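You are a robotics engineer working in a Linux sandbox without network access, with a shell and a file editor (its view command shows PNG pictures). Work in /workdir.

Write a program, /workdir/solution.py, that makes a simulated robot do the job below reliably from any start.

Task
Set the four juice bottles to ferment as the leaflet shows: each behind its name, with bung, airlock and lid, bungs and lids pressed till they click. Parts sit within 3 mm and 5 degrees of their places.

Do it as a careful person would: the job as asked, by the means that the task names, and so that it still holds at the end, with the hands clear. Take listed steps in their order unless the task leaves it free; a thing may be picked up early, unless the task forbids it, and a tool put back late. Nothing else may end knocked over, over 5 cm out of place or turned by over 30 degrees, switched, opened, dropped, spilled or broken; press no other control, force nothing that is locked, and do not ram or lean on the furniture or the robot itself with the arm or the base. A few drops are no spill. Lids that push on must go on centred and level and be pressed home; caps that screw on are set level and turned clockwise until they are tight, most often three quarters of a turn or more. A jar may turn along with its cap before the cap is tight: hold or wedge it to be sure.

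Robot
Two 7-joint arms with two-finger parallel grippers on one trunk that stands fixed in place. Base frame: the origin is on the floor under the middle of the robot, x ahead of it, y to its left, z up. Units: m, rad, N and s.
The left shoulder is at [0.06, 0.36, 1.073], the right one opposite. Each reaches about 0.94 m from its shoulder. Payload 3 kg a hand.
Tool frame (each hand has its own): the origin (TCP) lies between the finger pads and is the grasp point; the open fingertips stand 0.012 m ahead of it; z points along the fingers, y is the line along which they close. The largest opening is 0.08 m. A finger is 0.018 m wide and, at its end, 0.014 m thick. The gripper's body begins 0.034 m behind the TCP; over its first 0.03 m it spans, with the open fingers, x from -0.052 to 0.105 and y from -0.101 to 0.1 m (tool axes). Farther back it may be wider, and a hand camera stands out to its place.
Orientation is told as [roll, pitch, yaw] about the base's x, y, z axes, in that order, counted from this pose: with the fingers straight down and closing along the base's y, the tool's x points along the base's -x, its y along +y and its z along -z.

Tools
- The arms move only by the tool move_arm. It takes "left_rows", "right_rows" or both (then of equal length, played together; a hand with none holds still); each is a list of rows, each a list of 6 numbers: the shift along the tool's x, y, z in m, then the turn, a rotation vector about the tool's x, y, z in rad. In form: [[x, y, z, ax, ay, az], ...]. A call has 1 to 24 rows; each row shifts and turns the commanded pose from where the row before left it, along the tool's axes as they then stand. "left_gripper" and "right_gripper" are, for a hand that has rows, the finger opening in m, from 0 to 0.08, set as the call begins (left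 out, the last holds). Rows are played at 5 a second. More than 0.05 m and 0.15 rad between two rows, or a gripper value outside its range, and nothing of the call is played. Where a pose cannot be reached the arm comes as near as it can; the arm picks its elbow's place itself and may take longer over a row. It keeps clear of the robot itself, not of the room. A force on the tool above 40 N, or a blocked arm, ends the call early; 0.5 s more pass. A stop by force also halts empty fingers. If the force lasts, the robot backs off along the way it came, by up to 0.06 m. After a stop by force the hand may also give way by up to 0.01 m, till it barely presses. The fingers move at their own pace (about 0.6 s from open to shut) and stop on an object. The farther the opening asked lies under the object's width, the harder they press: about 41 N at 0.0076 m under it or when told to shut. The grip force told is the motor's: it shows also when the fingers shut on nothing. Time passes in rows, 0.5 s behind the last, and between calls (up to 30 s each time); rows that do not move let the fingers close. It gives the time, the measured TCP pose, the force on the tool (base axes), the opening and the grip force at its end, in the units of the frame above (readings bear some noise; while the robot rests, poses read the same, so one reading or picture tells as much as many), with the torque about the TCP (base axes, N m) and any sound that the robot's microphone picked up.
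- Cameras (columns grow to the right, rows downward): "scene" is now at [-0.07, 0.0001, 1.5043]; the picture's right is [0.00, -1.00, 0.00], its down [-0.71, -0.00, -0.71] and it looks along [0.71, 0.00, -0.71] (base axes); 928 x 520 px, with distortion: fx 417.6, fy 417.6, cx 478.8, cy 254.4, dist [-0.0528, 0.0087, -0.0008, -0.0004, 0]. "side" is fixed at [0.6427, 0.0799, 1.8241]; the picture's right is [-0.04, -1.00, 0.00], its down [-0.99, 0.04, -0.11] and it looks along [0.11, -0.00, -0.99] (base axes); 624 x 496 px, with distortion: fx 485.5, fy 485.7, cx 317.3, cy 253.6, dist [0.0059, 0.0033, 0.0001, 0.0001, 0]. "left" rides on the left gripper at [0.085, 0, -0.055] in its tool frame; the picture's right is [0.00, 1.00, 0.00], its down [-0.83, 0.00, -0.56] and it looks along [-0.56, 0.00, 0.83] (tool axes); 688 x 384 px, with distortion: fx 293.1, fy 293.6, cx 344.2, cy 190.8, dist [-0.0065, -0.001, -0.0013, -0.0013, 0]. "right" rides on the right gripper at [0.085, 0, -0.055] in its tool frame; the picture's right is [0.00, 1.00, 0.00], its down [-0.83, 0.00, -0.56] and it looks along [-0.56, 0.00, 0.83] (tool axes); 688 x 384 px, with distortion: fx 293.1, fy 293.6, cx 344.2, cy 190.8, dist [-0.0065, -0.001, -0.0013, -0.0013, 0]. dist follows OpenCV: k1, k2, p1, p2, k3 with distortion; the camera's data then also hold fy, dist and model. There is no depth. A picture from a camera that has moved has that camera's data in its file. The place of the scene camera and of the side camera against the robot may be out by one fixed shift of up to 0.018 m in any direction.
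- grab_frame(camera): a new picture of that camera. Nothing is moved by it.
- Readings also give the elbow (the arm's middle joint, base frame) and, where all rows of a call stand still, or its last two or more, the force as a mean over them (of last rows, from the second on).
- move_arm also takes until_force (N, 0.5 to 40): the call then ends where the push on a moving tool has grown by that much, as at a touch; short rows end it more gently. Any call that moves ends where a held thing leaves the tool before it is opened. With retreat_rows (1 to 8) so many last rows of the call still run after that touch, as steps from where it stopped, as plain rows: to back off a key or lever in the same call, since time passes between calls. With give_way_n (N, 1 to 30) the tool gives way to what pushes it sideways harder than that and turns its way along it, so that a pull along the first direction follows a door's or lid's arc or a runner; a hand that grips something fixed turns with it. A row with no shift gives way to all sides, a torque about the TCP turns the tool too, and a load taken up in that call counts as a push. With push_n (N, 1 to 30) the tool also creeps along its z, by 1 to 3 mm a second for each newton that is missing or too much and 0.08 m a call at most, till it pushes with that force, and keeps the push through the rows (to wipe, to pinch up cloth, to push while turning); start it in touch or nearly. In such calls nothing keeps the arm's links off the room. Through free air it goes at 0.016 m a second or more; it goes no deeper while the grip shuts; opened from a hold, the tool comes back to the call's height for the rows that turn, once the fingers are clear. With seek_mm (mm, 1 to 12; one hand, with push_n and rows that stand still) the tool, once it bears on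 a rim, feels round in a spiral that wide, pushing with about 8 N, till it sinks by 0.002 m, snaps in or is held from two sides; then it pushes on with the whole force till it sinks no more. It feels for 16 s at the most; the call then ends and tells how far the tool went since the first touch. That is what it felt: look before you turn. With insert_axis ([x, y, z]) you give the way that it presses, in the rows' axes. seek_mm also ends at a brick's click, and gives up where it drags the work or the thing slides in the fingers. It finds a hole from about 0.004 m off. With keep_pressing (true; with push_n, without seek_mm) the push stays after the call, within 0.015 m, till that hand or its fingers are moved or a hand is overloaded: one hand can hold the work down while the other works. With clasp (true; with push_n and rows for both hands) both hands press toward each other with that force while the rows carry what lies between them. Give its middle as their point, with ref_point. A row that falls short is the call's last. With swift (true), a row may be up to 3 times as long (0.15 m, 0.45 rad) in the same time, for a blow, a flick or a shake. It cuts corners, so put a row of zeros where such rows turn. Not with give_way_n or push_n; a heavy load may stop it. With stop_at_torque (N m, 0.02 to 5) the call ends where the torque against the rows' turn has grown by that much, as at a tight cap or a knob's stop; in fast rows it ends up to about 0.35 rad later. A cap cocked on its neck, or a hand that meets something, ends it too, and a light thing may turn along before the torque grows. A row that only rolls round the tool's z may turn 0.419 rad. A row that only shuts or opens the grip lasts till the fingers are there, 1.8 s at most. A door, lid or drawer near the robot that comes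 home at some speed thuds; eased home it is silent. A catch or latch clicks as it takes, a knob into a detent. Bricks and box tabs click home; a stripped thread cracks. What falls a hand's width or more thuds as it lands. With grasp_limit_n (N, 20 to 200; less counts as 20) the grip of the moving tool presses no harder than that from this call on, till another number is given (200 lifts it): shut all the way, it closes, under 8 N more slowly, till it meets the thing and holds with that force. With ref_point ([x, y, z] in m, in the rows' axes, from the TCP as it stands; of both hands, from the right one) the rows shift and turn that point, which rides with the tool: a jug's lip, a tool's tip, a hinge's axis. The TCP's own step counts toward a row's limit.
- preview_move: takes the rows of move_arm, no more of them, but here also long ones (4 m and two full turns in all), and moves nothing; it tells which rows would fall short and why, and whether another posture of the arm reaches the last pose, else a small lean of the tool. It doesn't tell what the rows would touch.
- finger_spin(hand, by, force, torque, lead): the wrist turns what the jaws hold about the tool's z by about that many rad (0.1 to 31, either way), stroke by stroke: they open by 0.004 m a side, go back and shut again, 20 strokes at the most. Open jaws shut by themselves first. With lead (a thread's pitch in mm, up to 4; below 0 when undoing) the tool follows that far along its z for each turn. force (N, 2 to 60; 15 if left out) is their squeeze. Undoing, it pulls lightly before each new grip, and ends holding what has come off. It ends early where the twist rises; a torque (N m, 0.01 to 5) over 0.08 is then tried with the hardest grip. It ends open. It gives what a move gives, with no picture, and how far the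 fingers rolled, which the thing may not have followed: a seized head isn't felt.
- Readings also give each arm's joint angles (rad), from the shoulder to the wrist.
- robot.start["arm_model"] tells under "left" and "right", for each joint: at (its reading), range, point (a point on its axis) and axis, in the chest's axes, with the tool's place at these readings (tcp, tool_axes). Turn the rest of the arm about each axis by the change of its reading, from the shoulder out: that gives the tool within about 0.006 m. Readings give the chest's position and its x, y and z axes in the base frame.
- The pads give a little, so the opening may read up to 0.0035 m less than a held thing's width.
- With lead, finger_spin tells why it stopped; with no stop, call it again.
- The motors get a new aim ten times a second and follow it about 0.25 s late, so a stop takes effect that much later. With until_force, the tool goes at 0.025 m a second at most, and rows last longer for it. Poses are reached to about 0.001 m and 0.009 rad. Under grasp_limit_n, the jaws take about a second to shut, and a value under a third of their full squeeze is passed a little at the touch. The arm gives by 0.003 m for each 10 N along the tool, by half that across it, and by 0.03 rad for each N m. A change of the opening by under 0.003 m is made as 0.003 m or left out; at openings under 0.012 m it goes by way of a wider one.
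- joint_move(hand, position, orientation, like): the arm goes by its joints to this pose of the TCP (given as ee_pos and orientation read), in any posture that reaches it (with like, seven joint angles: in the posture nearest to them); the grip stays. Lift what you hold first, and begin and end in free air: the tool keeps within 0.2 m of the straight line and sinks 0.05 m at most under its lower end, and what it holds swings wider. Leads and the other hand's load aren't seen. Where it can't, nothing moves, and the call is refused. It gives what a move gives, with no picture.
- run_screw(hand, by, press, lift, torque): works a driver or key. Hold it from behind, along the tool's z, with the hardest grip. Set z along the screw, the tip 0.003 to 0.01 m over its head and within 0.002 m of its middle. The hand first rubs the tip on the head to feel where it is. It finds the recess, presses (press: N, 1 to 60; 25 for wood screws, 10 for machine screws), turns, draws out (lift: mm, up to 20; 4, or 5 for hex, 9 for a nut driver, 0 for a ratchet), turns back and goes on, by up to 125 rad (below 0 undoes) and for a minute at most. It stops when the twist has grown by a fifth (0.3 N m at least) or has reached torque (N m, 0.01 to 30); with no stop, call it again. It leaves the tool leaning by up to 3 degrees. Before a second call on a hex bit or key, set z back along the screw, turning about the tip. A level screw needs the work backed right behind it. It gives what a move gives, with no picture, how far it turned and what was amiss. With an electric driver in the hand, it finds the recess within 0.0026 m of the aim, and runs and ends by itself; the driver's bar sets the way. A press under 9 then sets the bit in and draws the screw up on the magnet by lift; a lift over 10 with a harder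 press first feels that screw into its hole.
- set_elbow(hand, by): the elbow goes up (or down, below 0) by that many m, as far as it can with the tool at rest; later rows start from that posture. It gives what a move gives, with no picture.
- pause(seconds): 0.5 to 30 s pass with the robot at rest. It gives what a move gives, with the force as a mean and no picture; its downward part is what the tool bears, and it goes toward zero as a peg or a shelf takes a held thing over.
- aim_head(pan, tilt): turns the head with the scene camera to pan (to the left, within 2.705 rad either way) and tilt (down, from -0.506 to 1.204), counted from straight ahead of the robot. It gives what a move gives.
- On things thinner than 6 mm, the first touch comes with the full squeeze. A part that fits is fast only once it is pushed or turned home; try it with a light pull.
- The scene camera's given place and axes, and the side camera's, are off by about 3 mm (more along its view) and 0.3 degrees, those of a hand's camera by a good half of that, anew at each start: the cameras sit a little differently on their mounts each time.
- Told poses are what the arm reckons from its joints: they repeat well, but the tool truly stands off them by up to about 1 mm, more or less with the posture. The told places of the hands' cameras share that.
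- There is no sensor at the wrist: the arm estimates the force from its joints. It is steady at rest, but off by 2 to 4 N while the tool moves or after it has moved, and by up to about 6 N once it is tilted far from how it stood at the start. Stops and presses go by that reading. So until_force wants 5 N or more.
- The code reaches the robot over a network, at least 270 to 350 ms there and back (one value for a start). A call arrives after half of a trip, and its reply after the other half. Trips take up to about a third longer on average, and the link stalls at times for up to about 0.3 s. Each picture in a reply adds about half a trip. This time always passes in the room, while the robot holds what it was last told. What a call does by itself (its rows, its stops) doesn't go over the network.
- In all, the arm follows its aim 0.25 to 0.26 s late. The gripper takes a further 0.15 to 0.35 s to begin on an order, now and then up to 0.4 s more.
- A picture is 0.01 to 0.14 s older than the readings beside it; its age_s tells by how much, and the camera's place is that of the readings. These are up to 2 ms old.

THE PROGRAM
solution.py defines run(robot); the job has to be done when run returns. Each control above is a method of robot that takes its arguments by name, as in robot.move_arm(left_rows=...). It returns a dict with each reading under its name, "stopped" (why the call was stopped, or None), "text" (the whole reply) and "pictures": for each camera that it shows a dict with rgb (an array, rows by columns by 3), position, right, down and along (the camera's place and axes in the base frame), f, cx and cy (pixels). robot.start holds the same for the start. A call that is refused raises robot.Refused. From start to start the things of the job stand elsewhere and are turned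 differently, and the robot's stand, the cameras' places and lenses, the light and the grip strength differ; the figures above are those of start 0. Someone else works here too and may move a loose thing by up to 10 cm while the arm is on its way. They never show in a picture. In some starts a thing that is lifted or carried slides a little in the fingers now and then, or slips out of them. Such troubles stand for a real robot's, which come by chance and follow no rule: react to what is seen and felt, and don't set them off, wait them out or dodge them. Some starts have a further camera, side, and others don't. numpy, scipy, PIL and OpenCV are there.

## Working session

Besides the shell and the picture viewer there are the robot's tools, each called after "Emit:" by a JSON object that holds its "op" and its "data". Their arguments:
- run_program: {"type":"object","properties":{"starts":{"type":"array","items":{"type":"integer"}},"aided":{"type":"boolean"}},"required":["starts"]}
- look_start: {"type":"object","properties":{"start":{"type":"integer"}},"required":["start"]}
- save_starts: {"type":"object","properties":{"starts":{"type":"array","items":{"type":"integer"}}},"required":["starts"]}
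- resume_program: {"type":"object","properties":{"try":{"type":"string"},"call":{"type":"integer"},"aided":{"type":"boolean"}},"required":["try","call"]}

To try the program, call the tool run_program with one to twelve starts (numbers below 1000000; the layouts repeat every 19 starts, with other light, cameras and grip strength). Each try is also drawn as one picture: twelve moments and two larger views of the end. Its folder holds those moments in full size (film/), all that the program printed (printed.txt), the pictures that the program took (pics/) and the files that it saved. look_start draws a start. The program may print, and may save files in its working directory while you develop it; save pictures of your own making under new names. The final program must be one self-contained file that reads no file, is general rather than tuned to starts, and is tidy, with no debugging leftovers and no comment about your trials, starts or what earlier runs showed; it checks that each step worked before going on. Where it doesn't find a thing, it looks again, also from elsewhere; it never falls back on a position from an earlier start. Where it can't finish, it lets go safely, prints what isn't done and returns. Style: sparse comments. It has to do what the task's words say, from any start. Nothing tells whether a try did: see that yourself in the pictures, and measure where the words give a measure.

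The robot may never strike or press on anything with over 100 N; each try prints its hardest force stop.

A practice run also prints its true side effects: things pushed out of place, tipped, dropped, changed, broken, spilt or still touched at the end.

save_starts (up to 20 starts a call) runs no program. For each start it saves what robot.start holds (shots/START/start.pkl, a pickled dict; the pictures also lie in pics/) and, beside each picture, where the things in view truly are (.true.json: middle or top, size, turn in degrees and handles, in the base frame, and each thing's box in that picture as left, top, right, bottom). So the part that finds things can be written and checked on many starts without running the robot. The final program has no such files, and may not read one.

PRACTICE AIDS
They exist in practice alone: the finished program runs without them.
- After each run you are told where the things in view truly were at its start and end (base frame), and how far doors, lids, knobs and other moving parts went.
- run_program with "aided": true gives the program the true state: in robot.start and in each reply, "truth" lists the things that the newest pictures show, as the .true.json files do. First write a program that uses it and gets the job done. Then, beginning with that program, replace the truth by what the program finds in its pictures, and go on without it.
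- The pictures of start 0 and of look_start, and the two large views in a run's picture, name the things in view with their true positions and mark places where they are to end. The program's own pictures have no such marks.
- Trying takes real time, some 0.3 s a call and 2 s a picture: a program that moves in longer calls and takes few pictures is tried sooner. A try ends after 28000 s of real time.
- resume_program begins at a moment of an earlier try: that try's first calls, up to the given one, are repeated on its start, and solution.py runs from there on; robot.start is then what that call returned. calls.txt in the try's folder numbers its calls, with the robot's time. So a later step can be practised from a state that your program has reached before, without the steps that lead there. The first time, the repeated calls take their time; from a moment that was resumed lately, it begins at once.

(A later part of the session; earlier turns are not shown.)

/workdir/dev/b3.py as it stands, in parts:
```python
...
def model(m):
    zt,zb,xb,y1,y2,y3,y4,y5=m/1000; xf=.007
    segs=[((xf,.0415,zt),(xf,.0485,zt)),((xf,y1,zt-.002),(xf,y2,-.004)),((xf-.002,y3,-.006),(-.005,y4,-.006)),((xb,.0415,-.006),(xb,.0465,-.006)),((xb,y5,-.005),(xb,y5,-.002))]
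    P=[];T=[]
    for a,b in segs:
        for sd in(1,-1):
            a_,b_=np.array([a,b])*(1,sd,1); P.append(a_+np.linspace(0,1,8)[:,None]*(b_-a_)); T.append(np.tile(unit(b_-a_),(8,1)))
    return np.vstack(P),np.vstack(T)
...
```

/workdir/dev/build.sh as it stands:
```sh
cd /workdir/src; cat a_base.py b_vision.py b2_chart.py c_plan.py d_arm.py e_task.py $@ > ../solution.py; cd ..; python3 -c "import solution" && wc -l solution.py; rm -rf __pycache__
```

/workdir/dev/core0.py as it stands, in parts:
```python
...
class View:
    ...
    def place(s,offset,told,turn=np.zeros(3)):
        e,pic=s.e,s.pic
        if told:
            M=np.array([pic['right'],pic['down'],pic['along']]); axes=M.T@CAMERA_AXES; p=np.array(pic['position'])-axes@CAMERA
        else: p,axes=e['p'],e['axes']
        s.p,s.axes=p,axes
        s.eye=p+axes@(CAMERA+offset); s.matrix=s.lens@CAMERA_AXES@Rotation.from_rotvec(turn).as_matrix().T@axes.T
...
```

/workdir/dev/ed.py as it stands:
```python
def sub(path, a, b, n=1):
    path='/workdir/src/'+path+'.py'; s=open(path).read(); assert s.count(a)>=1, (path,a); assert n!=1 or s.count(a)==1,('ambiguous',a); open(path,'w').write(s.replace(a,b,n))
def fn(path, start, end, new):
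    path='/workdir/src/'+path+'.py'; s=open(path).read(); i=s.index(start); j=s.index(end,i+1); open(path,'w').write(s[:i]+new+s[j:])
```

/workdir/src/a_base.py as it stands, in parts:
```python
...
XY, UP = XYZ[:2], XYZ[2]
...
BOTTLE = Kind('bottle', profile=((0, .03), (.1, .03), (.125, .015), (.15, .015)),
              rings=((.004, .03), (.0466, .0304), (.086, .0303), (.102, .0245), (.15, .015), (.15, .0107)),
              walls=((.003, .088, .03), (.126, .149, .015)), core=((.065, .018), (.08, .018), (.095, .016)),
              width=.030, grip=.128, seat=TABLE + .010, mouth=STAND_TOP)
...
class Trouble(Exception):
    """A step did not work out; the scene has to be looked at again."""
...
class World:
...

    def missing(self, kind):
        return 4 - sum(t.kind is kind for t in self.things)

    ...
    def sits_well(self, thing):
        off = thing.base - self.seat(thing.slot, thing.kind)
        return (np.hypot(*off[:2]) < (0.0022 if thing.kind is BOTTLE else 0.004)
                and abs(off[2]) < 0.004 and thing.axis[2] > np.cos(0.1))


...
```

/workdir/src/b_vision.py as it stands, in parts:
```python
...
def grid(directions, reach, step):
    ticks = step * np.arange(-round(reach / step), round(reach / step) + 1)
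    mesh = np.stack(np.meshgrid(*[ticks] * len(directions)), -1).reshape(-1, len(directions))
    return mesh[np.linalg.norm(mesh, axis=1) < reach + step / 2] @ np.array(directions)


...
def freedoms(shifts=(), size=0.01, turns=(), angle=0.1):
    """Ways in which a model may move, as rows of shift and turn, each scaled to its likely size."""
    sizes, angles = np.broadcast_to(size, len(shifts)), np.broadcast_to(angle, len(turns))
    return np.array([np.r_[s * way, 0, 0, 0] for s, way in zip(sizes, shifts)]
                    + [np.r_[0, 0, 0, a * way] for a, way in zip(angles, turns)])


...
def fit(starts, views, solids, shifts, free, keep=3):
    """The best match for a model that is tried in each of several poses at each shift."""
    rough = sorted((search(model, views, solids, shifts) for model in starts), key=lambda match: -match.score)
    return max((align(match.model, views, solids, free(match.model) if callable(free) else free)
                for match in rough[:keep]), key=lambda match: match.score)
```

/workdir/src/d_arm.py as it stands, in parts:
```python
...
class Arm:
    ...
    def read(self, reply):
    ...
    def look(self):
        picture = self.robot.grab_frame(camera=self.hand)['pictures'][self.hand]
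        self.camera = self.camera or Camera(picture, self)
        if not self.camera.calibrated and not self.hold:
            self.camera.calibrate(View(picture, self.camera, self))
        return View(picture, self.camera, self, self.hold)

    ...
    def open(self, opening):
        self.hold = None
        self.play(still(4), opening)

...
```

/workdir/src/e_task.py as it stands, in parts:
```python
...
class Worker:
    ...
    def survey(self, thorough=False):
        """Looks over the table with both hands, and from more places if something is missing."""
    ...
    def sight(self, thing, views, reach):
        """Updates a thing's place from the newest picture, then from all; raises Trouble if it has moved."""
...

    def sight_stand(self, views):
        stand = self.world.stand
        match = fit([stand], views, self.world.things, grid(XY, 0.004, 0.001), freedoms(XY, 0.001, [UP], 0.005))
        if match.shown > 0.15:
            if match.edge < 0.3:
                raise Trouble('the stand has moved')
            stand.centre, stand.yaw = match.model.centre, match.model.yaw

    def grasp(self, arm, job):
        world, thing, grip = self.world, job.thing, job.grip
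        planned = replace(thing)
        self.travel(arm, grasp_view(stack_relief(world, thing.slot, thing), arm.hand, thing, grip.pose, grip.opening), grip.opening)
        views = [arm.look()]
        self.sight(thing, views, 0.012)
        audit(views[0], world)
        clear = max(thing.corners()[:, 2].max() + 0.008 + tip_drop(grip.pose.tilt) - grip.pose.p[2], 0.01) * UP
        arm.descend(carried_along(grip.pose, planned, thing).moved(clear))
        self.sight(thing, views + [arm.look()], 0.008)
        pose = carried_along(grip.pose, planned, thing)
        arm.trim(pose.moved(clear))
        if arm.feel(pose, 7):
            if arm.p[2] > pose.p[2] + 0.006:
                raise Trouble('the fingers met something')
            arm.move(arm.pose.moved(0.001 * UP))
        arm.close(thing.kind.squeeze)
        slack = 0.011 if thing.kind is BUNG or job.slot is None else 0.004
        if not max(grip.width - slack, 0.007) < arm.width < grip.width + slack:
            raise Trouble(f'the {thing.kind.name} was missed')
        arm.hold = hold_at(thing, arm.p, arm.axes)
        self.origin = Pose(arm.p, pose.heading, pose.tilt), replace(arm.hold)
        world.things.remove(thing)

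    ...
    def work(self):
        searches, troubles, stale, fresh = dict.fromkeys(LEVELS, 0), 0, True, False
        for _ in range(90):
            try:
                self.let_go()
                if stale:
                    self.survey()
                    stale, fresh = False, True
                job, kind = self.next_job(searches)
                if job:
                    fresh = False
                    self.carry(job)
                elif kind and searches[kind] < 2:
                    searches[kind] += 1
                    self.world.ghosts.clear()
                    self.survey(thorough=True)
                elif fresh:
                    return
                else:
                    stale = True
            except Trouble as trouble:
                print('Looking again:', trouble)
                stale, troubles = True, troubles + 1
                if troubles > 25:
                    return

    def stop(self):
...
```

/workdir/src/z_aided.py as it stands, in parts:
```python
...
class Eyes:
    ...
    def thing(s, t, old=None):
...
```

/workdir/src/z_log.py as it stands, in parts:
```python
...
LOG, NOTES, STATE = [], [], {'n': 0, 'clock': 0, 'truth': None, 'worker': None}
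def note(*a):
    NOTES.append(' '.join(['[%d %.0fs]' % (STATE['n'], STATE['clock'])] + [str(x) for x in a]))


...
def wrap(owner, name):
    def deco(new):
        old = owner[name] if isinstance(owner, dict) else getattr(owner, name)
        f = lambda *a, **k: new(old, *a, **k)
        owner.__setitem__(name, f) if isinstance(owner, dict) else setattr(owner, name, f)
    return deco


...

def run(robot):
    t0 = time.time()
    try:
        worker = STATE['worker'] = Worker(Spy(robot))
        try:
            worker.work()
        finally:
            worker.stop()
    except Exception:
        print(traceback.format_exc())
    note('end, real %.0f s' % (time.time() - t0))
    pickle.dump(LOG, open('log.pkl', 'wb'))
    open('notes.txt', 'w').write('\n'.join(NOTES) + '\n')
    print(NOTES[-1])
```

```bash
cd /workdir; cat > /tmp/p3.py <<'E'
exec(open('/workdir/dev/ed.py').read())
fn('e_task',"    def sight_stand(","    def grasp(","""    def sight_stand(self, views):
        \"\"\"Updates the stand's place. Its dividers look alike, so it counts as shifted only on plain evidence.\"\"\"
        stand, free = self.world.stand, freedoms(XY, 0.001, [UP], 0.005)
        near, far = (fit([stand], views, self.world.things, grid(XY, reach, 0.001), free) for reach in (0, 0.004))
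        match = far if far.score > near.score + 0.06 else near
        if match.shown > 0.15:
            if match.edge < 0.3:
                raise Trouble('the stand has moved')
            stand.centre, stand.yaw = match.model.centre, match.model.yaw

""")
sub('e_task',"""        views = [arm.look()]
        self.sight(thing, views, 0.01)
        if kind is BOTTLE:
            self.sight_stand(views)
""","""        self.sight(thing, [arm.look()], 0.012)
""")
sub('a_base',"(0.0022 if thing.kind is BOTTLE else 0.004)","(0.0022 if thing.kind is BOTTLE else 0.006)")
sub('e_task',"""                    self.world.ghosts.clear()
                    self.survey(thorough=True)
""","""                    self.world.forget(kind)
                    self.survey(thorough=True)
""")
sub('a_base',"    def missing(self, kind):","""    def forget(self, kind):
        self.things = [t for t in self.things if t.kind is not kind or t.slot is not None]
        self.ghosts.clear()

    def missing(self, kind):""")
sub('e_task',"""            except Trouble as trouble:
                print('Looking again:', trouble)""","""            except Exception as trouble:
                print('Looking again:', trouble)""")
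sub('e_task',"""            except Trouble as trouble:
                print('While clearing""","""            except Exception as trouble:
                print('While clearing""")
sub('e_task',"""    try:
        worker.work()
    finally:
        worker.stop()""","""    worker.work()
    worker.stop()""")
sub('z_log',"def run(robot):","""for name_ in ('let_go', 'survey', 'next_job', 'carry', 'park'):
    @wrap(Worker, name_)
    def _(old, *a, **k):
        try:
            return old(*a, **k)
        except Trouble:
            raise
        except Exception:
            note('BUG', traceback.format_exc())
            print(NOTES[-1])
            raise


def run(robot):""")
E
python3 /tmp/p3.py; sh dev/build.sh z_log.py; (python3 dev/t_hold.py 011_start130 010_start114 010_start115 2>&1 | tail -12 > /tmp/a & python3 dev/t_hold.py 010_start103 011_start123 2>&1 | tail -12 > /tmp/b; wait); cat /tmp/a /tmp/b; python3 -c "
for s in range(133,152): print(s,s%19,end='; ')"
```

```text
1984 solution.py
bottle 36 mean [-0.17  0.    0.08 -0.03  0.5 ] sd [0.36 0.   0.5  0.07 0.04] min edge 0.4288942639759172
    slides missed 1 of 12 [[3.6, -0.9, 0.5, 3.0]]
bung 94 mean [-0.02 -0.   -0.71 -0.03  0.58] sd [0.14 0.   0.75 0.05 0.04] min edge 0.4265530142799324
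    slides missed 1 of 33 [[5.4, 0.0, 0.0, 2.9]]
airlock 44 mean [-0.07  0.   -0.25  0.04  0.35] sd [0.32 0.   0.67 0.1  0.08] min edge 0.08588822151671849
    slides missed 8 of 17 [[6.9, -0.0, -0.0, 6.9], [6.4, -0.0, -0.0, 6.4], [8.0, -0.0, 0.0, 8.0], [7.9, -0.0, -0.0, 7.9], [6.1, -0.0, 0.0, 6.1], [5.9, -0.0, -0.0, 5.9]]
lid 27 mean [ 0.07 -0.   -0.04  0.04  0.58] sd [0.46 0.   0.81 0.1  0.09] min edge 0.3332601795356368
    slides missed 2 of 9 [[7.2, 2.5, 1.5, -5.6], [5.2, 3.2, 1.9, -6.1]]
bottle 24 mean [-0.59  0.   -0.17 -0.15  0.51] sd [0.29 0.   0.3  0.07 0.04] min edge 0.4483907033532253
    slides missed 1 of 8 [[3.8, 0.2, -0.0, 2.5]]
bung 28 mean [-0.06 -0.   -0.2  -0.1   0.53] sd [0.17 0.   0.33 0.32 0.06] min edge 0.3687513926960086
    slides missed 0 of 9 []
airlock 30 mean [-0.03  0.   -0.19  0.06  0.35] sd [0.18 0.   0.33 0.09 0.06] min edge 0.24450010390962887
    slides missed 2 of 8 [[5.9, 0.0, 0.0, 5.9], [5.7, 0.0, 0.0, 5.7]]
lid 18 mean [-0.09 -0.   -0.2   0.01  0.61] sd [0.15 0.   0.54 0.11 0.06] min edge 0.49399459649420824
    slides missed 0 of 5 []
133 0; 134 1; 135 2; 136 3; 137 4; 138 5; 139 6; 140 7; 141 8; 142 9; 143 10; 144 11; 145 12; 146 13; 147 14; 148 15; 149 16; 150 17; 151 18; 
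```

Emit:
{"op": "run_program", "data": {"starts": [151,137,143,148,133,134,141,145,146,149,139,144], "aided": true}}

```text
start 151: the program ran to its end; ended at 718 s after 362 calls; force stops 0; side effects: none; picture: runs/012_start151/film.png
truly, at the start (base frame, m): oak bottle stand middle [0.703, 0.092, 0.742], turned 164.0 degrees; apple juice bottle middle [0.69, 0.394, 0.803], turned 67.0 degrees; clear airlock middle [0.618, -0.297, 0.769], turned -90.0 degrees; pear juice bottle middle [0.584, 0.406, 0.803], turned -87.0 degrees; clear airlock middle [0.681, -0.297, 0.769], turned -90.0 degrees; plum juice bottle middle [0.693, 0.299, 0.803], turned -180.0 degrees; clear airlock middle [0.718, -0.341, 0.735], turned 153.0 degrees; cherry juice bottle middle [0.589, 0.31, 0.803], turned -87.0 degrees; clear airlock middle [0.807, -0.297, 0.769], turned -90.0 degrees; bored bung middle [0.618, -0.173, 0.741], turned -90.0 degrees; white airlock lid middle [0.618, -0.235, 0.735], turned -90.0 degrees; bored bung middle [0.681, -0.173, 0.741], turned -90.0 degrees; white airlock lid middle [0.681, -0.235, 0.735], turned -90.0 degrees; bored bung middle [0.744, -0.173, 0.741], turned -90.0 degrees; white airlock lid middle [0.744, -0.235, 0.735], turned -90.0 degrees; bored bung middle [0.816, -0.166, 0.741], turned 88.0 degrees
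truly, at the end (base frame, m): oak bottle stand middle [0.703, 0.092, 0.742], turned 164.0 degrees; apple juice bottle middle [0.812, 0.061, 0.805], turned -22.0 degrees; clear airlock middle [0.593, 0.123, 0.911], turned -91.0 degrees; pear juice bottle middle [0.74, 0.082, 0.805], turned -107.0 degrees; clear airlock middle [0.812, 0.061, 0.911], turned 129.0 degrees; plum juice bottle middle [0.667, 0.103, 0.805], turned 170.0 degrees; clear airlock middle [0.74, 0.082, 0.911], turned 66.0 degrees; cherry juice bottle middle [0.593, 0.123, 0.805], turned -96.0 degrees; clear airlock middle [0.667, 0.103, 0.911], turned -50.0 degrees; bored bung middle [0.812, 0.061, 0.881], turned -91.0 degrees; white airlock lid middle [0.812, 0.061, 0.947], turned -30.0 degrees; bored bung middle [0.593, 0.123, 0.881], turned -68.0 degrees; white airlock lid middle [0.74, 0.082, 0.947], turned 49.0 degrees; bored bung middle [0.667, 0.103, 0.881], turned -68.0 degrees; white airlock lid middle [0.667, 0.103, 0.947], turned -60.0 degrees; bored bung middle [0.74, 0.082, 0.881], turned 89.0 degrees
All four bottles are set to ferment.
[362 717s] end, real 1203 s

start 137: the program ran to its end; ended at 759 s after 381 calls; force stops 0; side effects: none; picture: runs/012_start137/film.png
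truly, at the start (base frame, m): oak bottle stand middle [0.691, 0.002, 0.742], turned 167.0 degrees; apple juice bottle middle [0.693, 0.318, 0.803], turned -81.0 degrees; clear airlock middle [0.61, -0.336, 0.769], turned -87.0 degrees; pear juice bottle middle [0.598, 0.304, 0.803], turned -81.0 degrees; clear airlock middle [0.673, -0.333, 0.769], turned -87.0 degrees; plum juice bottle middle [0.707, 0.223, 0.803], turned -81.0 degrees; clear airlock middle [0.736, -0.329, 0.769], turned -87.0 degrees; cherry juice bottle middle [0.612, 0.209, 0.803], turned -81.0 degrees; clear airlock middle [0.799, -0.326, 0.769], turned -87.0 degrees; bored bung middle [0.604, -0.212, 0.741], turned -87.0 degrees; white airlock lid middle [0.607, -0.274, 0.735], turned -87.0 degrees; bored bung middle [0.659, -0.199, 0.741], turned 129.0 degrees; white airlock lid middle [0.67, -0.271, 0.735], turned -87.0 degrees; bored bung middle [0.729, -0.205, 0.741], turned -87.0 degrees; white airlock lid middle [0.733, -0.267, 0.735], turned -87.0 degrees; bored bung middle [0.786, -0.194, 0.741], turned 161.0 degrees
truly, at the end (base frame, m): oak bottle stand middle [0.691, 0.002, 0.742], turned 167.0 degrees; apple juice bottle middle [0.803, -0.023, 0.805], turned 179.0 degrees; clear airlock middle [0.803, -0.023, 0.911], turned 84.0 degrees; pear juice bottle middle [0.728, -0.006, 0.805], turned -102.0 degrees; clear airlock middle [0.655, 0.012, 0.911], turned -107.0 degrees; plum juice bottle middle [0.655, 0.011, 0.805], turned -102.0 degrees; clear airlock middle [0.58, 0.028, 0.911], turned -47.0 degrees; cherry juice bottle middle [0.58, 0.028, 0.805], turned -91.0 degrees; clear airlock middle [0.728, -0.006, 0.911], turned -66.0 degrees; bored bung middle [0.803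, -0.023, 0.881], turned 62.0 degrees; white airlock lid middle [0.803, -0.023, 0.947], turned 40.0 degrees; bored bung middle [0.655, 0.011, 0.881], turned 98.0 degrees; white airlock lid middle [0.655, 0.012, 0.947], turned -147.0 degrees; bored bung middle [0.58, 0.028, 0.881], turned -75.0 degrees; white airlock lid middle [0.58, 0.028, 0.947], turned -87.0 degrees; bored bung middle [0.728, -0.006, 0.881], turned -178.0 degrees
Looking again: the part slipped out
All four bottles are set to ferment.
[381 759s] end, real 1222 s

start 143: the program ran to its end; ended at 664 s after 352 calls; force stops 0; side effects: none; picture: runs/012_start143/film.png
truly, at the start (base frame, m): oak bottle stand middle [0.699, -0.002, 0.742], turned -8.0 degrees; apple juice bottle middle [0.736, 0.358, 0.803], turned 137.0 degrees; clear airlock middle [0.619, -0.34, 0.769], turned -91.0 degrees; pear juice bottle middle [0.643, 0.307, 0.803], turned -74.0 degrees; clear airlock middle [0.682, -0.341, 0.769], turned -91.0 degrees; plum juice bottle middle [0.761, 0.241, 0.803], turned -74.0 degrees; clear airlock middle [0.745, -0.342, 0.769], turned -91.0 degrees; cherry juice bottle middle [0.669, 0.215, 0.803], turned -74.0 degrees; clear airlock middle [0.808, -0.342, 0.769], turned -91.0 degrees; bored bung middle [0.636, -0.2, 0.741], turned 141.0 degrees; white airlock lid middle [0.626, -0.291, 0.735], turned 80.0 degrees; bored bung middle [0.684, -0.217, 0.741], turned -91.0 degrees; white airlock lid middle [0.683, -0.279, 0.735], turned -91.0 degrees; bored bung middle [0.747, -0.218, 0.741], turned -91.0 degrees; white airlock lid middle [0.746, -0.28, 0.735], turned -91.0 degrees; bored bung middle [0.81, -0.218, 0.741], turned -91.0 degrees
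truly, at the end (base frame, m): oak bottle stand middle [0.699, -0.002, 0.742], turned -8.0 degrees; apple juice bottle middle [0.587, 0.013, 0.805], turned 108.0 degrees; clear airlock middle [0.661, 0.004, 0.911], turned -111.0 degrees; pear juice bottle middle [0.661, 0.004, 0.805], turned -95.0 degrees; clear airlock middle [0.812, -0.017, 0.911], turned 89.0 degrees; plum juice bottle middle [0.737, -0.007, 0.805], turned -94.0 degrees; clear airlock middle [0.587, 0.013, 0.911], turned -51.0 degrees; cherry juice bottle middle [0.812, -0.017, 0.805], turned -94.0 degrees; clear airlock middle [0.737, -0.007, 0.911], turned -61.0 degrees; bored bung middle [0.812, -0.017, 0.881], turned -60.0 degrees; white airlock lid middle [0.587, 0.013, 0.947], turned 71.0 degrees; bored bung middle [0.661, 0.004, 0.881], turned -28.0 degrees; white airlock lid middle [0.661, 0.004, 0.947], turned -151.0 degrees; bored bung middle [0.737, -0.007, 0.881], turned -90.0 degrees; white airlock lid middle [0.737, -0.007, 0.947], turned -104.0 degrees; bored bung middle [0.587, 0.013, 0.881], turned -80.0 degrees
All four bottles are set to ferment.
[352 664s] end, real 1096 s

start 148: the program ran to its end; ended at 722 s after 361 calls; force stops 0; side effects: none; picture: runs/012_start148/film.png
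truly, at the start (base frame, m): oak bottle stand middle [0.75, -0.117, 0.742], turned 19.0 degrees; apple juice bottle middle [0.787, 0.256, 0.803], turned -1.0 degrees; clear airlock middle [0.647, -0.393, 0.769], turned -89.0 degrees; pear juice bottle middle [0.683, 0.296, 0.803], turned -112.0 degrees; clear airlock middle [0.71, -0.392, 0.769], turned -89.0 degrees; plum juice bottle middle [0.714, 0.158, 0.803], turned -97.0 degrees; clear airlock middle [0.773, -0.391, 0.769], turned -89.0 degrees; cherry juice bottle middle [0.646, 0.208, 0.803], turned -112.0 degrees; clear airlock middle [0.836, -0.39, 0.769], turned -89.0 degrees; bored bung middle [0.645, -0.269, 0.741], turned -89.0 degrees; white airlock lid middle [0.646, -0.331, 0.735], turned -89.0 degrees; bored bung middle [0.707, -0.253, 0.741], turned -178.0 degrees; white airlock lid middle [0.709, -0.33, 0.735], turned -89.0 degrees; bored bung middle [0.771, -0.267, 0.741], turned -89.0 degrees; white airlock lid middle [0.772, -0.329, 0.735], turned -89.0 degrees; bored bung middle [0.834, -0.266, 0.741], turned -89.0 degrees
truly, at the end (base frame, m): oak bottle stand middle [0.75, -0.117, 0.742], turned 19.0 degrees; apple juice bottle middle [0.643, -0.156, 0.805], turned -30.0 degrees; clear airlock middle [0.715, -0.128, 0.911], turned -30.0 degrees; pear juice bottle middle [0.715, -0.129, 0.805], turned 67.0 degrees; clear airlock middle [0.858, -0.079, 0.911], turned 101.0 degrees; plum juice bottle middle [0.786, -0.104, 0.805], turned -77.0 degrees; clear airlock middle [0.643, -0.156, 0.911], turned -69.0 degrees; cherry juice bottle middle [0.858, -0.078, 0.805], turned -162.0 degrees; clear airlock middle [0.786, -0.104, 0.911], turned -69.0 degrees; bored bung middle [0.715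, -0.129, 0.881], turned 2.0 degrees; white airlock lid middle [0.858, -0.079, 0.947], turned 121.0 degrees; bored bung middle [0.643, -0.156, 0.881], turned 124.0 degrees; white airlock lid middle [0.715, -0.128, 0.947], turned -159.0 degrees; bored bung middle [0.786, -0.104, 0.881], turned -98.0 degrees; white airlock lid middle [0.643, -0.156, 0.947], turned -109.0 degrees; bored bung middle [0.858, -0.078, 0.881], turned -18.0 degrees
All four bottles are set to ferment.
[361 722s] end, real 1181 s

start 133: the program ran to its end; ended at 748 s after 385 calls; force stops 0; side effects: none; picture: runs/012_start133/film.png
truly, at the start (base frame, m): oak bottle stand middle [0.746, 0.046, 0.742], turned -135.0 degrees; apple juice bottle middle [0.76, 0.385, 0.803], turned -97.0 degrees; clear airlock middle [0.667, -0.286, 0.769], turned -84.0 degrees; pear juice bottle middle [0.664, 0.397, 0.803], turned -97.0 degrees; clear airlock middle [0.738, -0.338, 0.735], turned 7.0 degrees; plum juice bottle middle [0.748, 0.26, 0.803], turned -104.0 degrees; clear airlock middle [0.792, -0.273, 0.769], turned -84.0 degrees; cherry juice bottle middle [0.652, 0.302, 0.803], turned -97.0 degrees; clear airlock middle [0.855, -0.266, 0.769], turned -84.0 degrees; bored bung middle [0.654, -0.162, 0.741], turned -84.0 degrees; white airlock lid middle [0.66, -0.224, 0.735], turned -84.0 degrees; bored bung middle [0.717, -0.156, 0.741], turned -84.0 degrees; white airlock lid middle [0.72, -0.207, 0.735], turned -9.0 degrees; bored bung middle [0.795, -0.147, 0.741], turned 37.0 degrees; white airlock lid middle [0.786, -0.211, 0.735], turned -84.0 degrees; bored bung middle [0.859, -0.141, 0.741], turned -61.0 degrees
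truly, at the end (base frame, m): oak bottle stand middle [0.746, 0.046, 0.742], turned -135.0 degrees; apple juice bottle middle [0.828, 0.125, 0.805], turned -158.0 degrees; clear airlock middle [0.773, 0.072, 0.911], turned 95.0 degrees; pear juice bottle middle [0.773, 0.072, 0.805], turned -118.0 degrees; clear airlock middle [0.72, 0.02, 0.911], turned -159.0 degrees; plum juice bottle middle [0.72, 0.02, 0.805], turned -114.0 degrees; clear airlock middle [0.828, 0.125, 0.911], turned -54.0 degrees; cherry juice bottle middle [0.665, -0.035, 0.805], turned -118.0 degrees; clear airlock middle [0.665, -0.036, 0.911], turned -64.0 degrees; bored bung middle [0.828, 0.125, 0.881], turned -56.0 degrees; white airlock lid middle [0.828, 0.125, 0.947], turned -124.0 degrees; bored bung middle [0.72, 0.02, 0.881], turned -39.0 degrees; white airlock lid middle [0.773, 0.072, 0.947], turned -139.0 degrees; bored bung middle [0.773, 0.072, 0.881], turned 124.0 degrees; white airlock lid middle [0.72, 0.02, 0.947], turned -94.0 degrees; bored bung middle [0.665, -0.035, 0.881], turned -136.0 degrees
All four bottles are set to ferment.
[385 747s] end, real 1225 s

start 134: the program ran to its end; ended at 765 s after 379 calls; force stops 0; side effects: none; picture: runs/012_start134/film.png
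truly, at the start (base frame, m): oak bottle stand middle [0.717, -0.031, 0.742], turned -30.0 degrees; apple juice bottle middle [0.675, 0.352, 0.803], turned -88.0 degrees; clear airlock middle [0.617, -0.347, 0.769], turned -90.0 degrees; pear juice bottle middle [0.579, 0.349, 0.803], turned -88.0 degrees; clear airlock middle [0.685, -0.413, 0.735], turned 39.0 degrees; plum juice bottle middle [0.695, 0.246, 0.803], turned 170.0 degrees; clear airlock middle [0.744, -0.347, 0.769], turned -90.0 degrees; cherry juice bottle middle [0.582, 0.253, 0.803], turned -88.0 degrees; clear airlock middle [0.806, -0.347, 0.769], turned -90.0 degrees; bored bung middle [0.617, -0.223, 0.741], turned -90.0 degrees; white airlock lid middle [0.617, -0.285, 0.735], turned -90.0 degrees; bored bung middle [0.68, -0.223, 0.741], turned -90.0 degrees; white airlock lid middle [0.68, -0.285, 0.735], turned -90.0 degrees; bored bung middle [0.728, -0.223, 0.741], turned 22.0 degrees; white airlock lid middle [0.743, -0.285, 0.735], turned -90.0 degrees; bored bung middle [0.806, -0.223, 0.741], turned -90.0 degrees
truly, at the end (base frame, m): oak bottle stand middle [0.717, -0.031, 0.742], turned -30.0 degrees; apple juice bottle middle [0.618, 0.027, 0.805], turned -119.0 degrees; clear airlock middle [0.684, -0.012, 0.911], turned -81.0 degrees; pear juice bottle middle [0.684, -0.013, 0.805], turned -88.0 degrees; clear airlock middle [0.75, -0.05, 0.911], turned -92.0 degrees; plum juice bottle middle [0.75, -0.051, 0.805], turned 91.0 degrees; clear airlock middle [0.618, 0.027, 0.911], turned -59.0 degrees; cherry juice bottle middle [0.815, -0.089, 0.805], turned -119.0 degrees; clear airlock middle [0.815, -0.089, 0.911], turned -31.0 degrees; bored bung middle [0.684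, -0.013, 0.881], turned -78.0 degrees; white airlock lid middle [0.618, 0.027, 0.947], turned -70.0 degrees; bored bung middle [0.618, 0.027, 0.881], turned -71.0 degrees; white airlock lid middle [0.684, -0.012, 0.947], turned -71.0 degrees; bored bung middle [0.75, -0.051, 0.881], turned 13.0 degrees; white airlock lid middle [0.75, -0.05, 0.947], turned -110.0 degrees; bored bung middle [0.815, -0.089, 0.881], turned -18.0 degrees
Looking again: the bung is not where it was
All four bottles are set to ferment.
[379 765s] end, real 1237 s

start 141: the program ran to its end; ended at 774 s after 383 calls; force stops 0; side effects: none; picture: runs/012_start141/film.png
truly, at the start (base frame, m): oak bottle stand middle [0.739, 0.071, 0.742], turned 0.0 degrees; apple juice bottle middle [0.715, 0.36, 0.803], turned -84.0 degrees; clear airlock middle [0.598, -0.332, 0.769], turned -87.0 degrees; pear juice bottle middle [0.62, 0.35, 0.803], turned -84.0 degrees; clear airlock middle [0.681, -0.385, 0.735], turned -158.0 degrees; plum juice bottle middle [0.718, 0.259, 0.803], turned 50.0 degrees; clear airlock middle [0.724, -0.325, 0.769], turned -87.0 degrees; cherry juice bottle middle [0.63, 0.254, 0.803], turned -84.0 degrees; clear airlock middle [0.787, -0.322, 0.769], turned -87.0 degrees; bored bung middle [0.592, -0.208, 0.741], turned -87.0 degrees; white airlock lid middle [0.595, -0.27, 0.735], turned -87.0 degrees; bored bung middle [0.655, -0.204, 0.741], turned -87.0 degrees; white airlock lid middle [0.658, -0.266, 0.735], turned -87.0 degrees; bored bung middle [0.718, -0.201, 0.741], turned -87.0 degrees; white airlock lid middle [0.721, -0.263, 0.735], turned -87.0 degrees; bored bung middle [0.781, -0.198, 0.741], turned -87.0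 degrees
truly, at the end (base frame, m): oak bottle stand middle [0.739, 0.071, 0.742], turned 0.0 degrees; apple juice bottle middle [0.625, 0.072, 0.805], turned -114.0 degrees; clear airlock middle [0.625, 0.072, 0.911], turned -46.0 degrees; pear juice bottle middle [0.701, 0.072, 0.805], turned -103.0 degrees; clear airlock middle [0.777, 0.071, 0.911], turned -10.0 degrees; plum juice bottle middle [0.777, 0.071, 0.805], turned 41.0 degrees; clear airlock middle [0.701, 0.072, 0.911], turned -167.0 degrees; cherry juice bottle middle [0.854, 0.07, 0.805], turned -174.0 degrees; clear airlock middle [0.854, 0.07, 0.911], turned 153.0 degrees; bored bung middle [0.854, 0.07, 0.881], turned 15.0 degrees; white airlock lid middle [0.854, 0.07, 0.947], turned -67.0 degrees; bored bung middle [0.625, 0.072, 0.881], turned -7.0 degrees; white airlock lid middle [0.777, 0.071, 0.947], turned 73.0 degrees; bored bung middle [0.701, 0.072, 0.881], turned -79.0 degrees; white airlock lid middle [0.701, 0.072, 0.947], turned 23.0 degrees; bored bung middle [0.777, 0.071, 0.881], turned -6.0 degrees
All four bottles are set to ferment.
[383 774s] end, real 1240 s

start 145: the program ran to its end; ended at 972 s after 477 calls; force stops 0; side effects: none; picture: runs/012_start145/film.png
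truly, at the start (base frame, m): oak bottle stand middle [0.755, 0.041, 0.742], turned -157.0 degrees; apple juice bottle middle [0.736, 0.409, 0.803], turned -59.0 degrees; clear airlock middle [0.714, -0.242, 0.743], turned -179.0 degrees; pear juice bottle middle [0.649, 0.37, 0.803], turned -72.0 degrees; clear airlock middle [0.731, -0.297, 0.769], turned -90.0 degrees; plum juice bottle middle [0.77, 0.309, 0.803], turned -72.0 degrees; clear airlock middle [0.794, -0.297, 0.769], turned -90.0 degrees; cherry juice bottle middle [0.679, 0.279, 0.803], turned -72.0 degrees; clear airlock middle [0.857, -0.297, 0.769], turned -90.0 degrees; bored bung middle [0.668, -0.173, 0.741], turned -90.0 degrees; white airlock lid middle [0.646, -0.216, 0.735], turned -87.0 degrees; bored bung middle [0.731, -0.173, 0.741], turned -90.0 degrees; white airlock lid middle [0.747, -0.234, 0.735], turned -92.0 degrees; bored bung middle [0.794, -0.173, 0.741], turned -90.0 degrees; white airlock lid middle [0.794, -0.235, 0.735], turned -90.0 degrees; bored bung middle [0.857, -0.173, 0.741], turned -90.0 degrees
truly, at the end (base frame, m): oak bottle stand middle [0.755, 0.041, 0.742], turned -157.0 degrees; apple juice bottle middle [0.861, 0.085, 0.805], turned -18.0 degrees; clear airlock middle [0.651, -0.003, 0.911], turned -121.0 degrees; pear juice bottle middle [0.791, 0.055, 0.805], turned -12.0 degrees; clear airlock middle [0.72, 0.027, 0.911], turned -70.0 degrees; plum juice bottle middle [0.721, 0.026, 0.805], turned -101.0 degrees; clear airlock middle [0.861, 0.085, 0.911], turned -10.0 degrees; cherry juice bottle middle [0.651, -0.003, 0.805], turned -92.0 degrees; clear airlock middle [0.79, 0.055, 0.911], turned -21.0 degrees; bored bung middle [0.861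, 0.085, 0.881], turned -98.0 degrees; white airlock lid middle [0.861, 0.085, 0.947], turned -87.0 degrees; bored bung middle [0.721, 0.026, 0.881], turned -86.0 degrees; white airlock lid middle [0.79, 0.055, 0.947], turned 148.0 degrees; bored bung middle [0.791, 0.055, 0.881], turned 16.0 degrees; white airlock lid middle [0.72, 0.027, 0.947], turned -100.0 degrees; bored bung middle [0.651, -0.003, 0.881], turned 108.0 degrees
Looking again: the part slipped out
Looking again: the bottle is not where it was
All four bottles are set to ferment.
[477 972s] end, real 1529 s

start 146: the program ran to its end; ended at 700 s after 357 calls; force stops 0; side effects: none; picture: runs/012_start146/film.png
truly, at the start (base frame, m): oak bottle stand middle [0.685, -0.087, 0.742], turned 40.0 degrees; apple juice bottle middle [0.743, 0.291, 0.803], turned -93.0 degrees; clear airlock middle [0.569, -0.359, 0.735], turned -129.0 degrees; pear juice bottle middle [0.647, 0.297, 0.803], turned -93.0 degrees; clear airlock middle [0.681, -0.397, 0.769], turned -90.0 degrees; plum juice bottle middle [0.737, 0.195, 0.803], turned -93.0 degrees; clear airlock middle [0.744, -0.397, 0.769], turned -90.0 degrees; cherry juice bottle middle [0.626, 0.187, 0.803], turned 132.0 degrees; clear airlock middle [0.807, -0.397, 0.769], turned -90.0 degrees; bored bung middle [0.604, -0.254, 0.741], turned 82.0 degrees; white airlock lid middle [0.618, -0.335, 0.735], turned -90.0 degrees; bored bung middle [0.681, -0.273, 0.741], turned -90.0 degrees; white airlock lid middle [0.681, -0.335, 0.735], turned -90.0 degrees; bored bung middle [0.744, -0.273, 0.741], turned -90.0 degrees; white airlock lid middle [0.744, -0.335, 0.735], turned -90.0 degrees; bored bung middle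 [0.807, -0.273, 0.741], turned -90.0 degrees
truly, at the end (base frame, m): oak bottle stand middle [0.685, -0.087, 0.742], turned 40.0 degrees; apple juice bottle middle [0.599, -0.162, 0.805], turned -122.0 degrees; clear airlock middle [0.772, -0.012, 0.911], turned 128.0 degrees; pear juice bottle middle [0.656, -0.112, 0.805], turned -114.0 degrees; clear airlock middle [0.598, -0.162, 0.911], turned -70.0 degrees; plum juice bottle middle [0.714, -0.063, 0.805], turned -74.0 degrees; clear airlock middle [0.656, -0.112, 0.911], turned -70.0 degrees; cherry juice bottle middle [0.772, -0.012, 0.805], turned 123.0 degrees; clear airlock middle [0.715, -0.064, 0.911], turned -70.0 degrees; bored bung middle [0.656, -0.112, 0.881], turned 141.0 degrees; white airlock lid middle [0.598, -0.162, 0.947], turned -110.0 degrees; bored bung middle [0.714, -0.063, 0.881], turned -41.0 degrees; white airlock lid middle [0.656, -0.112, 0.947], turned -110.0 degrees; bored bung middle [0.599, -0.162, 0.881], turned -92.0 degrees; white airlock lid middle [0.715, -0.064, 0.947], turned -130.0 degrees; bored bung middle [0.772, -0.012, 0.881], turned -19.0 degrees
All four bottles are set to ferment.
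[357 700s] end, real 1137 s

start 149: the program ran to its end; ended at 909 s after 440 calls; force stops 2, the hardest at 40 N; side effects: none; picture: runs/012_start149/film.png
truly, at the start (base frame, m): oak bottle stand middle [0.731, 0.049, 0.742], turned 42.0 degrees; apple juice bottle middle [0.755, 0.405, 0.803], turned -78.0 degrees; clear airlock middle [0.641, -0.276, 0.769], turned -92.0 degrees; pear juice bottle middle [0.661, 0.386, 0.803], turned -78.0 degrees; clear airlock middle [0.68, -0.323, 0.735], turned 157.0 degrees; plum juice bottle middle [0.774, 0.311, 0.803], turned -78.0 degrees; clear airlock middle [0.767, -0.28, 0.769], turned -92.0 degrees; cherry juice bottle middle [0.694, 0.285, 0.803], turned -151.0 degrees; clear airlock middle [0.83, -0.282, 0.769], turned -92.0 degrees; bored bung middle [0.645, -0.152, 0.741], turned -92.0 degrees; white airlock lid middle [0.643, -0.214, 0.735], turned -92.0 degrees; bored bung middle [0.708, -0.154, 0.741], turned -92.0 degrees; white airlock lid middle [0.706, -0.216, 0.735], turned -92.0 degrees; bored bung middle [0.77, -0.156, 0.741], turned -92.0 degrees; white airlock lid middle [0.769, -0.218, 0.735], turned -92.0 degrees; bored bung middle [0.833, -0.158, 0.741], turned -92.0 degrees
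truly, at the end (base frame, m): oak bottle stand middle [0.731, 0.049, 0.742], turned 42.0 degrees; apple juice bottle middle [0.648, -0.029, 0.805], turned -108.0 degrees; clear airlock middle [0.817, 0.126, 0.911], turned -121.0 degrees; pear juice bottle middle [0.704, 0.023, 0.805], turned -107.0 degrees; clear airlock middle [0.76, 0.075, 0.911], turned -36.0 degrees; plum juice bottle middle [0.759, 0.074, 0.805], turned -98.0 degrees; clear airlock middle [0.704, 0.023, 0.911], turned -3.0 degrees; cherry juice bottle middle [0.817, 0.126, 0.805], turned 129.0 degrees; clear airlock middle [0.647, -0.029, 0.911], turned -82.0 degrees; bored bung middle [0.817, 0.126, 0.881], turned -46.0 degrees; white airlock lid middle [0.817, 0.126, 0.947], turned -72.0 degrees; bored bung middle [0.759, 0.074, 0.881], turned 118.0 degrees; white airlock lid middle [0.704, 0.023, 0.947], turned -102.0 degrees; bored bung middle [0.704, 0.023, 0.881], turned -17.0 degrees; white airlock lid middle [0.647, -0.029, 0.947], turned -14.0 degrees; bored bung middle [0.648, -0.029, 0.881], turned -131.0 degrees
Looking again: the lid is not where it was
Looking again: the fingers met something
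Looking again: stopped in row 5 (right hand): the force on the tool passed its limit at 40 N (the readings are from after the stop); the commanded pose is now the measured one
Looking again: stopped in row 5 (right hand): the force on the tool passed its limit at 40 N (the readings are from after the stop); the commanded pose is now the measured one
All four bottles are set to ferment.
[440 909s] end, real 1406 s

start 139: the program ran to its end; ended at 773 s after 380 calls; force stops 0; side effects: none; picture: runs/012_start139/film.png
truly, at the start (base frame, m): oak bottle stand middle [0.783, 0.037, 0.742], turned -124.0 degrees; apple juice bottle middle [0.793, 0.388, 0.803], turned -79.0 degrees; clear airlock middle [0.667, -0.297, 0.769], turned -90.0 degrees; pear juice bottle middle [0.704, 0.355, 0.803], turned -176.0 degrees; clear airlock middle [0.73, -0.297, 0.769], turned -90.0 degrees; plum juice bottle middle [0.811, 0.294, 0.803], turned -79.0 degrees; clear airlock middle [0.794, -0.297, 0.769], turned -90.0 degrees; cherry juice bottle middle [0.717, 0.276, 0.803], turned -79.0 degrees; clear airlock middle [0.856, -0.297, 0.769], turned -90.0 degrees; bored bung middle [0.668, -0.173, 0.741], turned -90.0 degrees; white airlock lid middle [0.667, -0.235, 0.735], turned -90.0 degrees; bored bung middle [0.731, -0.173, 0.741], turned -90.0 degrees; white airlock lid middle [0.731, -0.235, 0.735], turned -90.0 degrees; bored bung middle [0.794, -0.173, 0.741], turned -90.0 degrees; white airlock lid middle [0.793, -0.235, 0.735], turned -90.0 degrees; bored bung middle [0.842, -0.165, 0.741], turned 90.0 degrees
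truly, at the end (base frame, m): oak bottle stand middle [0.783, 0.037, 0.742], turned -124.0 degrees; apple juice bottle middle [0.846, 0.131, 0.805], turned -69.0 degrees; clear airlock middle [0.72, -0.059, 0.911], turned -41.0 degrees; pear juice bottle middle [0.804, 0.068, 0.805], turned 105.0 degrees; clear airlock middle [0.805, 0.068, 0.911], turned 149.0 degrees; plum juice bottle middle [0.762, 0.005, 0.805], turned -99.0 degrees; clear airlock middle [0.846, 0.131, 0.911], turned -20.0 degrees; cherry juice bottle middle [0.72, -0.059, 0.805], turned -159.0 degrees; clear airlock middle [0.762, 0.005, 0.911], turned -60.0 degrees; bored bung middle [0.846, 0.131, 0.881], turned -40.0 degrees; white airlock lid middle [0.846, 0.131, 0.947], turned -120.0 degrees; bored bung middle [0.804, 0.068, 0.881], turned 142.0 degrees; white airlock lid middle [0.805, 0.068, 0.947], turned 150.0 degrees; bored bung middle [0.762, 0.005, 0.881], turned -41.0 degrees; white airlock lid middle [0.762, 0.005, 0.947], turned -20.0 degrees; bored bung middle [0.72, -0.059, 0.881], turned 98.0 degrees
All four bottles are set to ferment.
[380 773s] end, real 1242 s

start 144: the program ran to its end; ended at 839 s after 409 calls; force stops 0; side effects: none; picture: runs/012_start144/film.png
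truly, at the start (base frame, m): oak bottle stand middle [0.73, 0.163, 0.742], turned 175.0 degrees; apple juice bottle middle [0.699, 0.401, 0.803], turned -83.0 degrees; clear airlock middle [0.605, -0.284, 0.769], turned -90.0 degrees; pear juice bottle middle [0.585, 0.384, 0.803], turned 140.0 degrees; clear airlock middle [0.668, -0.285, 0.769], turned -90.0 degrees; plum juice bottle middle [0.711, 0.305, 0.803], turned -83.0 degrees; clear airlock middle [0.731, -0.286, 0.769], turned -90.0 degrees; cherry juice bottle middle [0.603, 0.298, 0.803], turned 103.0 degrees; clear airlock middle [0.794, -0.286, 0.769], turned -90.0 degrees; bored bung middle [0.606, -0.16, 0.741], turned -90.0 degrees; white airlock lid middle [0.605, -0.222, 0.735], turned -90.0 degrees; bored bung middle [0.669, -0.161, 0.741], turned -90.0 degrees; white airlock lid middle [0.668, -0.223, 0.735], turned -90.0 degrees; bored bung middle [0.732, -0.162, 0.741], turned -90.0 degrees; white airlock lid middle [0.731, -0.224, 0.735], turned -90.0 degrees; bored bung middle [0.795, -0.162, 0.741], turned -90.0 degrees
truly, at the end (base frame, m): oak bottle stand middle [0.73, 0.163, 0.742], turned 175.0 degrees; apple juice bottle middle [0.844, 0.154, 0.805], turned -163.0 degrees; clear airlock middle [0.767, 0.16, 0.911], turned -101.0 degrees; pear juice bottle middle [0.767, 0.16, 0.805], turned 120.0 degrees; clear airlock middle [0.692, 0.166, 0.911], turned 88.0 degrees; plum juice bottle middle [0.692, 0.166, 0.805], turned -102.0 degrees; clear airlock middle [0.616, 0.172, 0.911], turned -61.0 degrees; cherry juice bottle middle [0.617, 0.172, 0.805], turned 93.0 degrees; clear airlock middle [0.844, 0.154, 0.911], turned -61.0 degrees; bored bung middle [0.844, 0.154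, 0.881], turned -82.0 degrees; white airlock lid middle [0.844, 0.154, 0.947], turned -61.0 degrees; bored bung middle [0.692, 0.166, 0.881], turned -20.0 degrees; white airlock lid middle [0.616, 0.172, 0.947], turned -107.0 degrees; bored bung middle [0.617, 0.172, 0.881], turned -80.0 degrees; white airlock lid middle [0.767, 0.16, 0.947], turned 169.0 degrees; bored bung middle [0.767, 0.16, 0.881], turned -16.0 degrees
Looking again: the lid is not where it was
All four bottles are set to ferment.
[409 838s] end, real 1317 s
```

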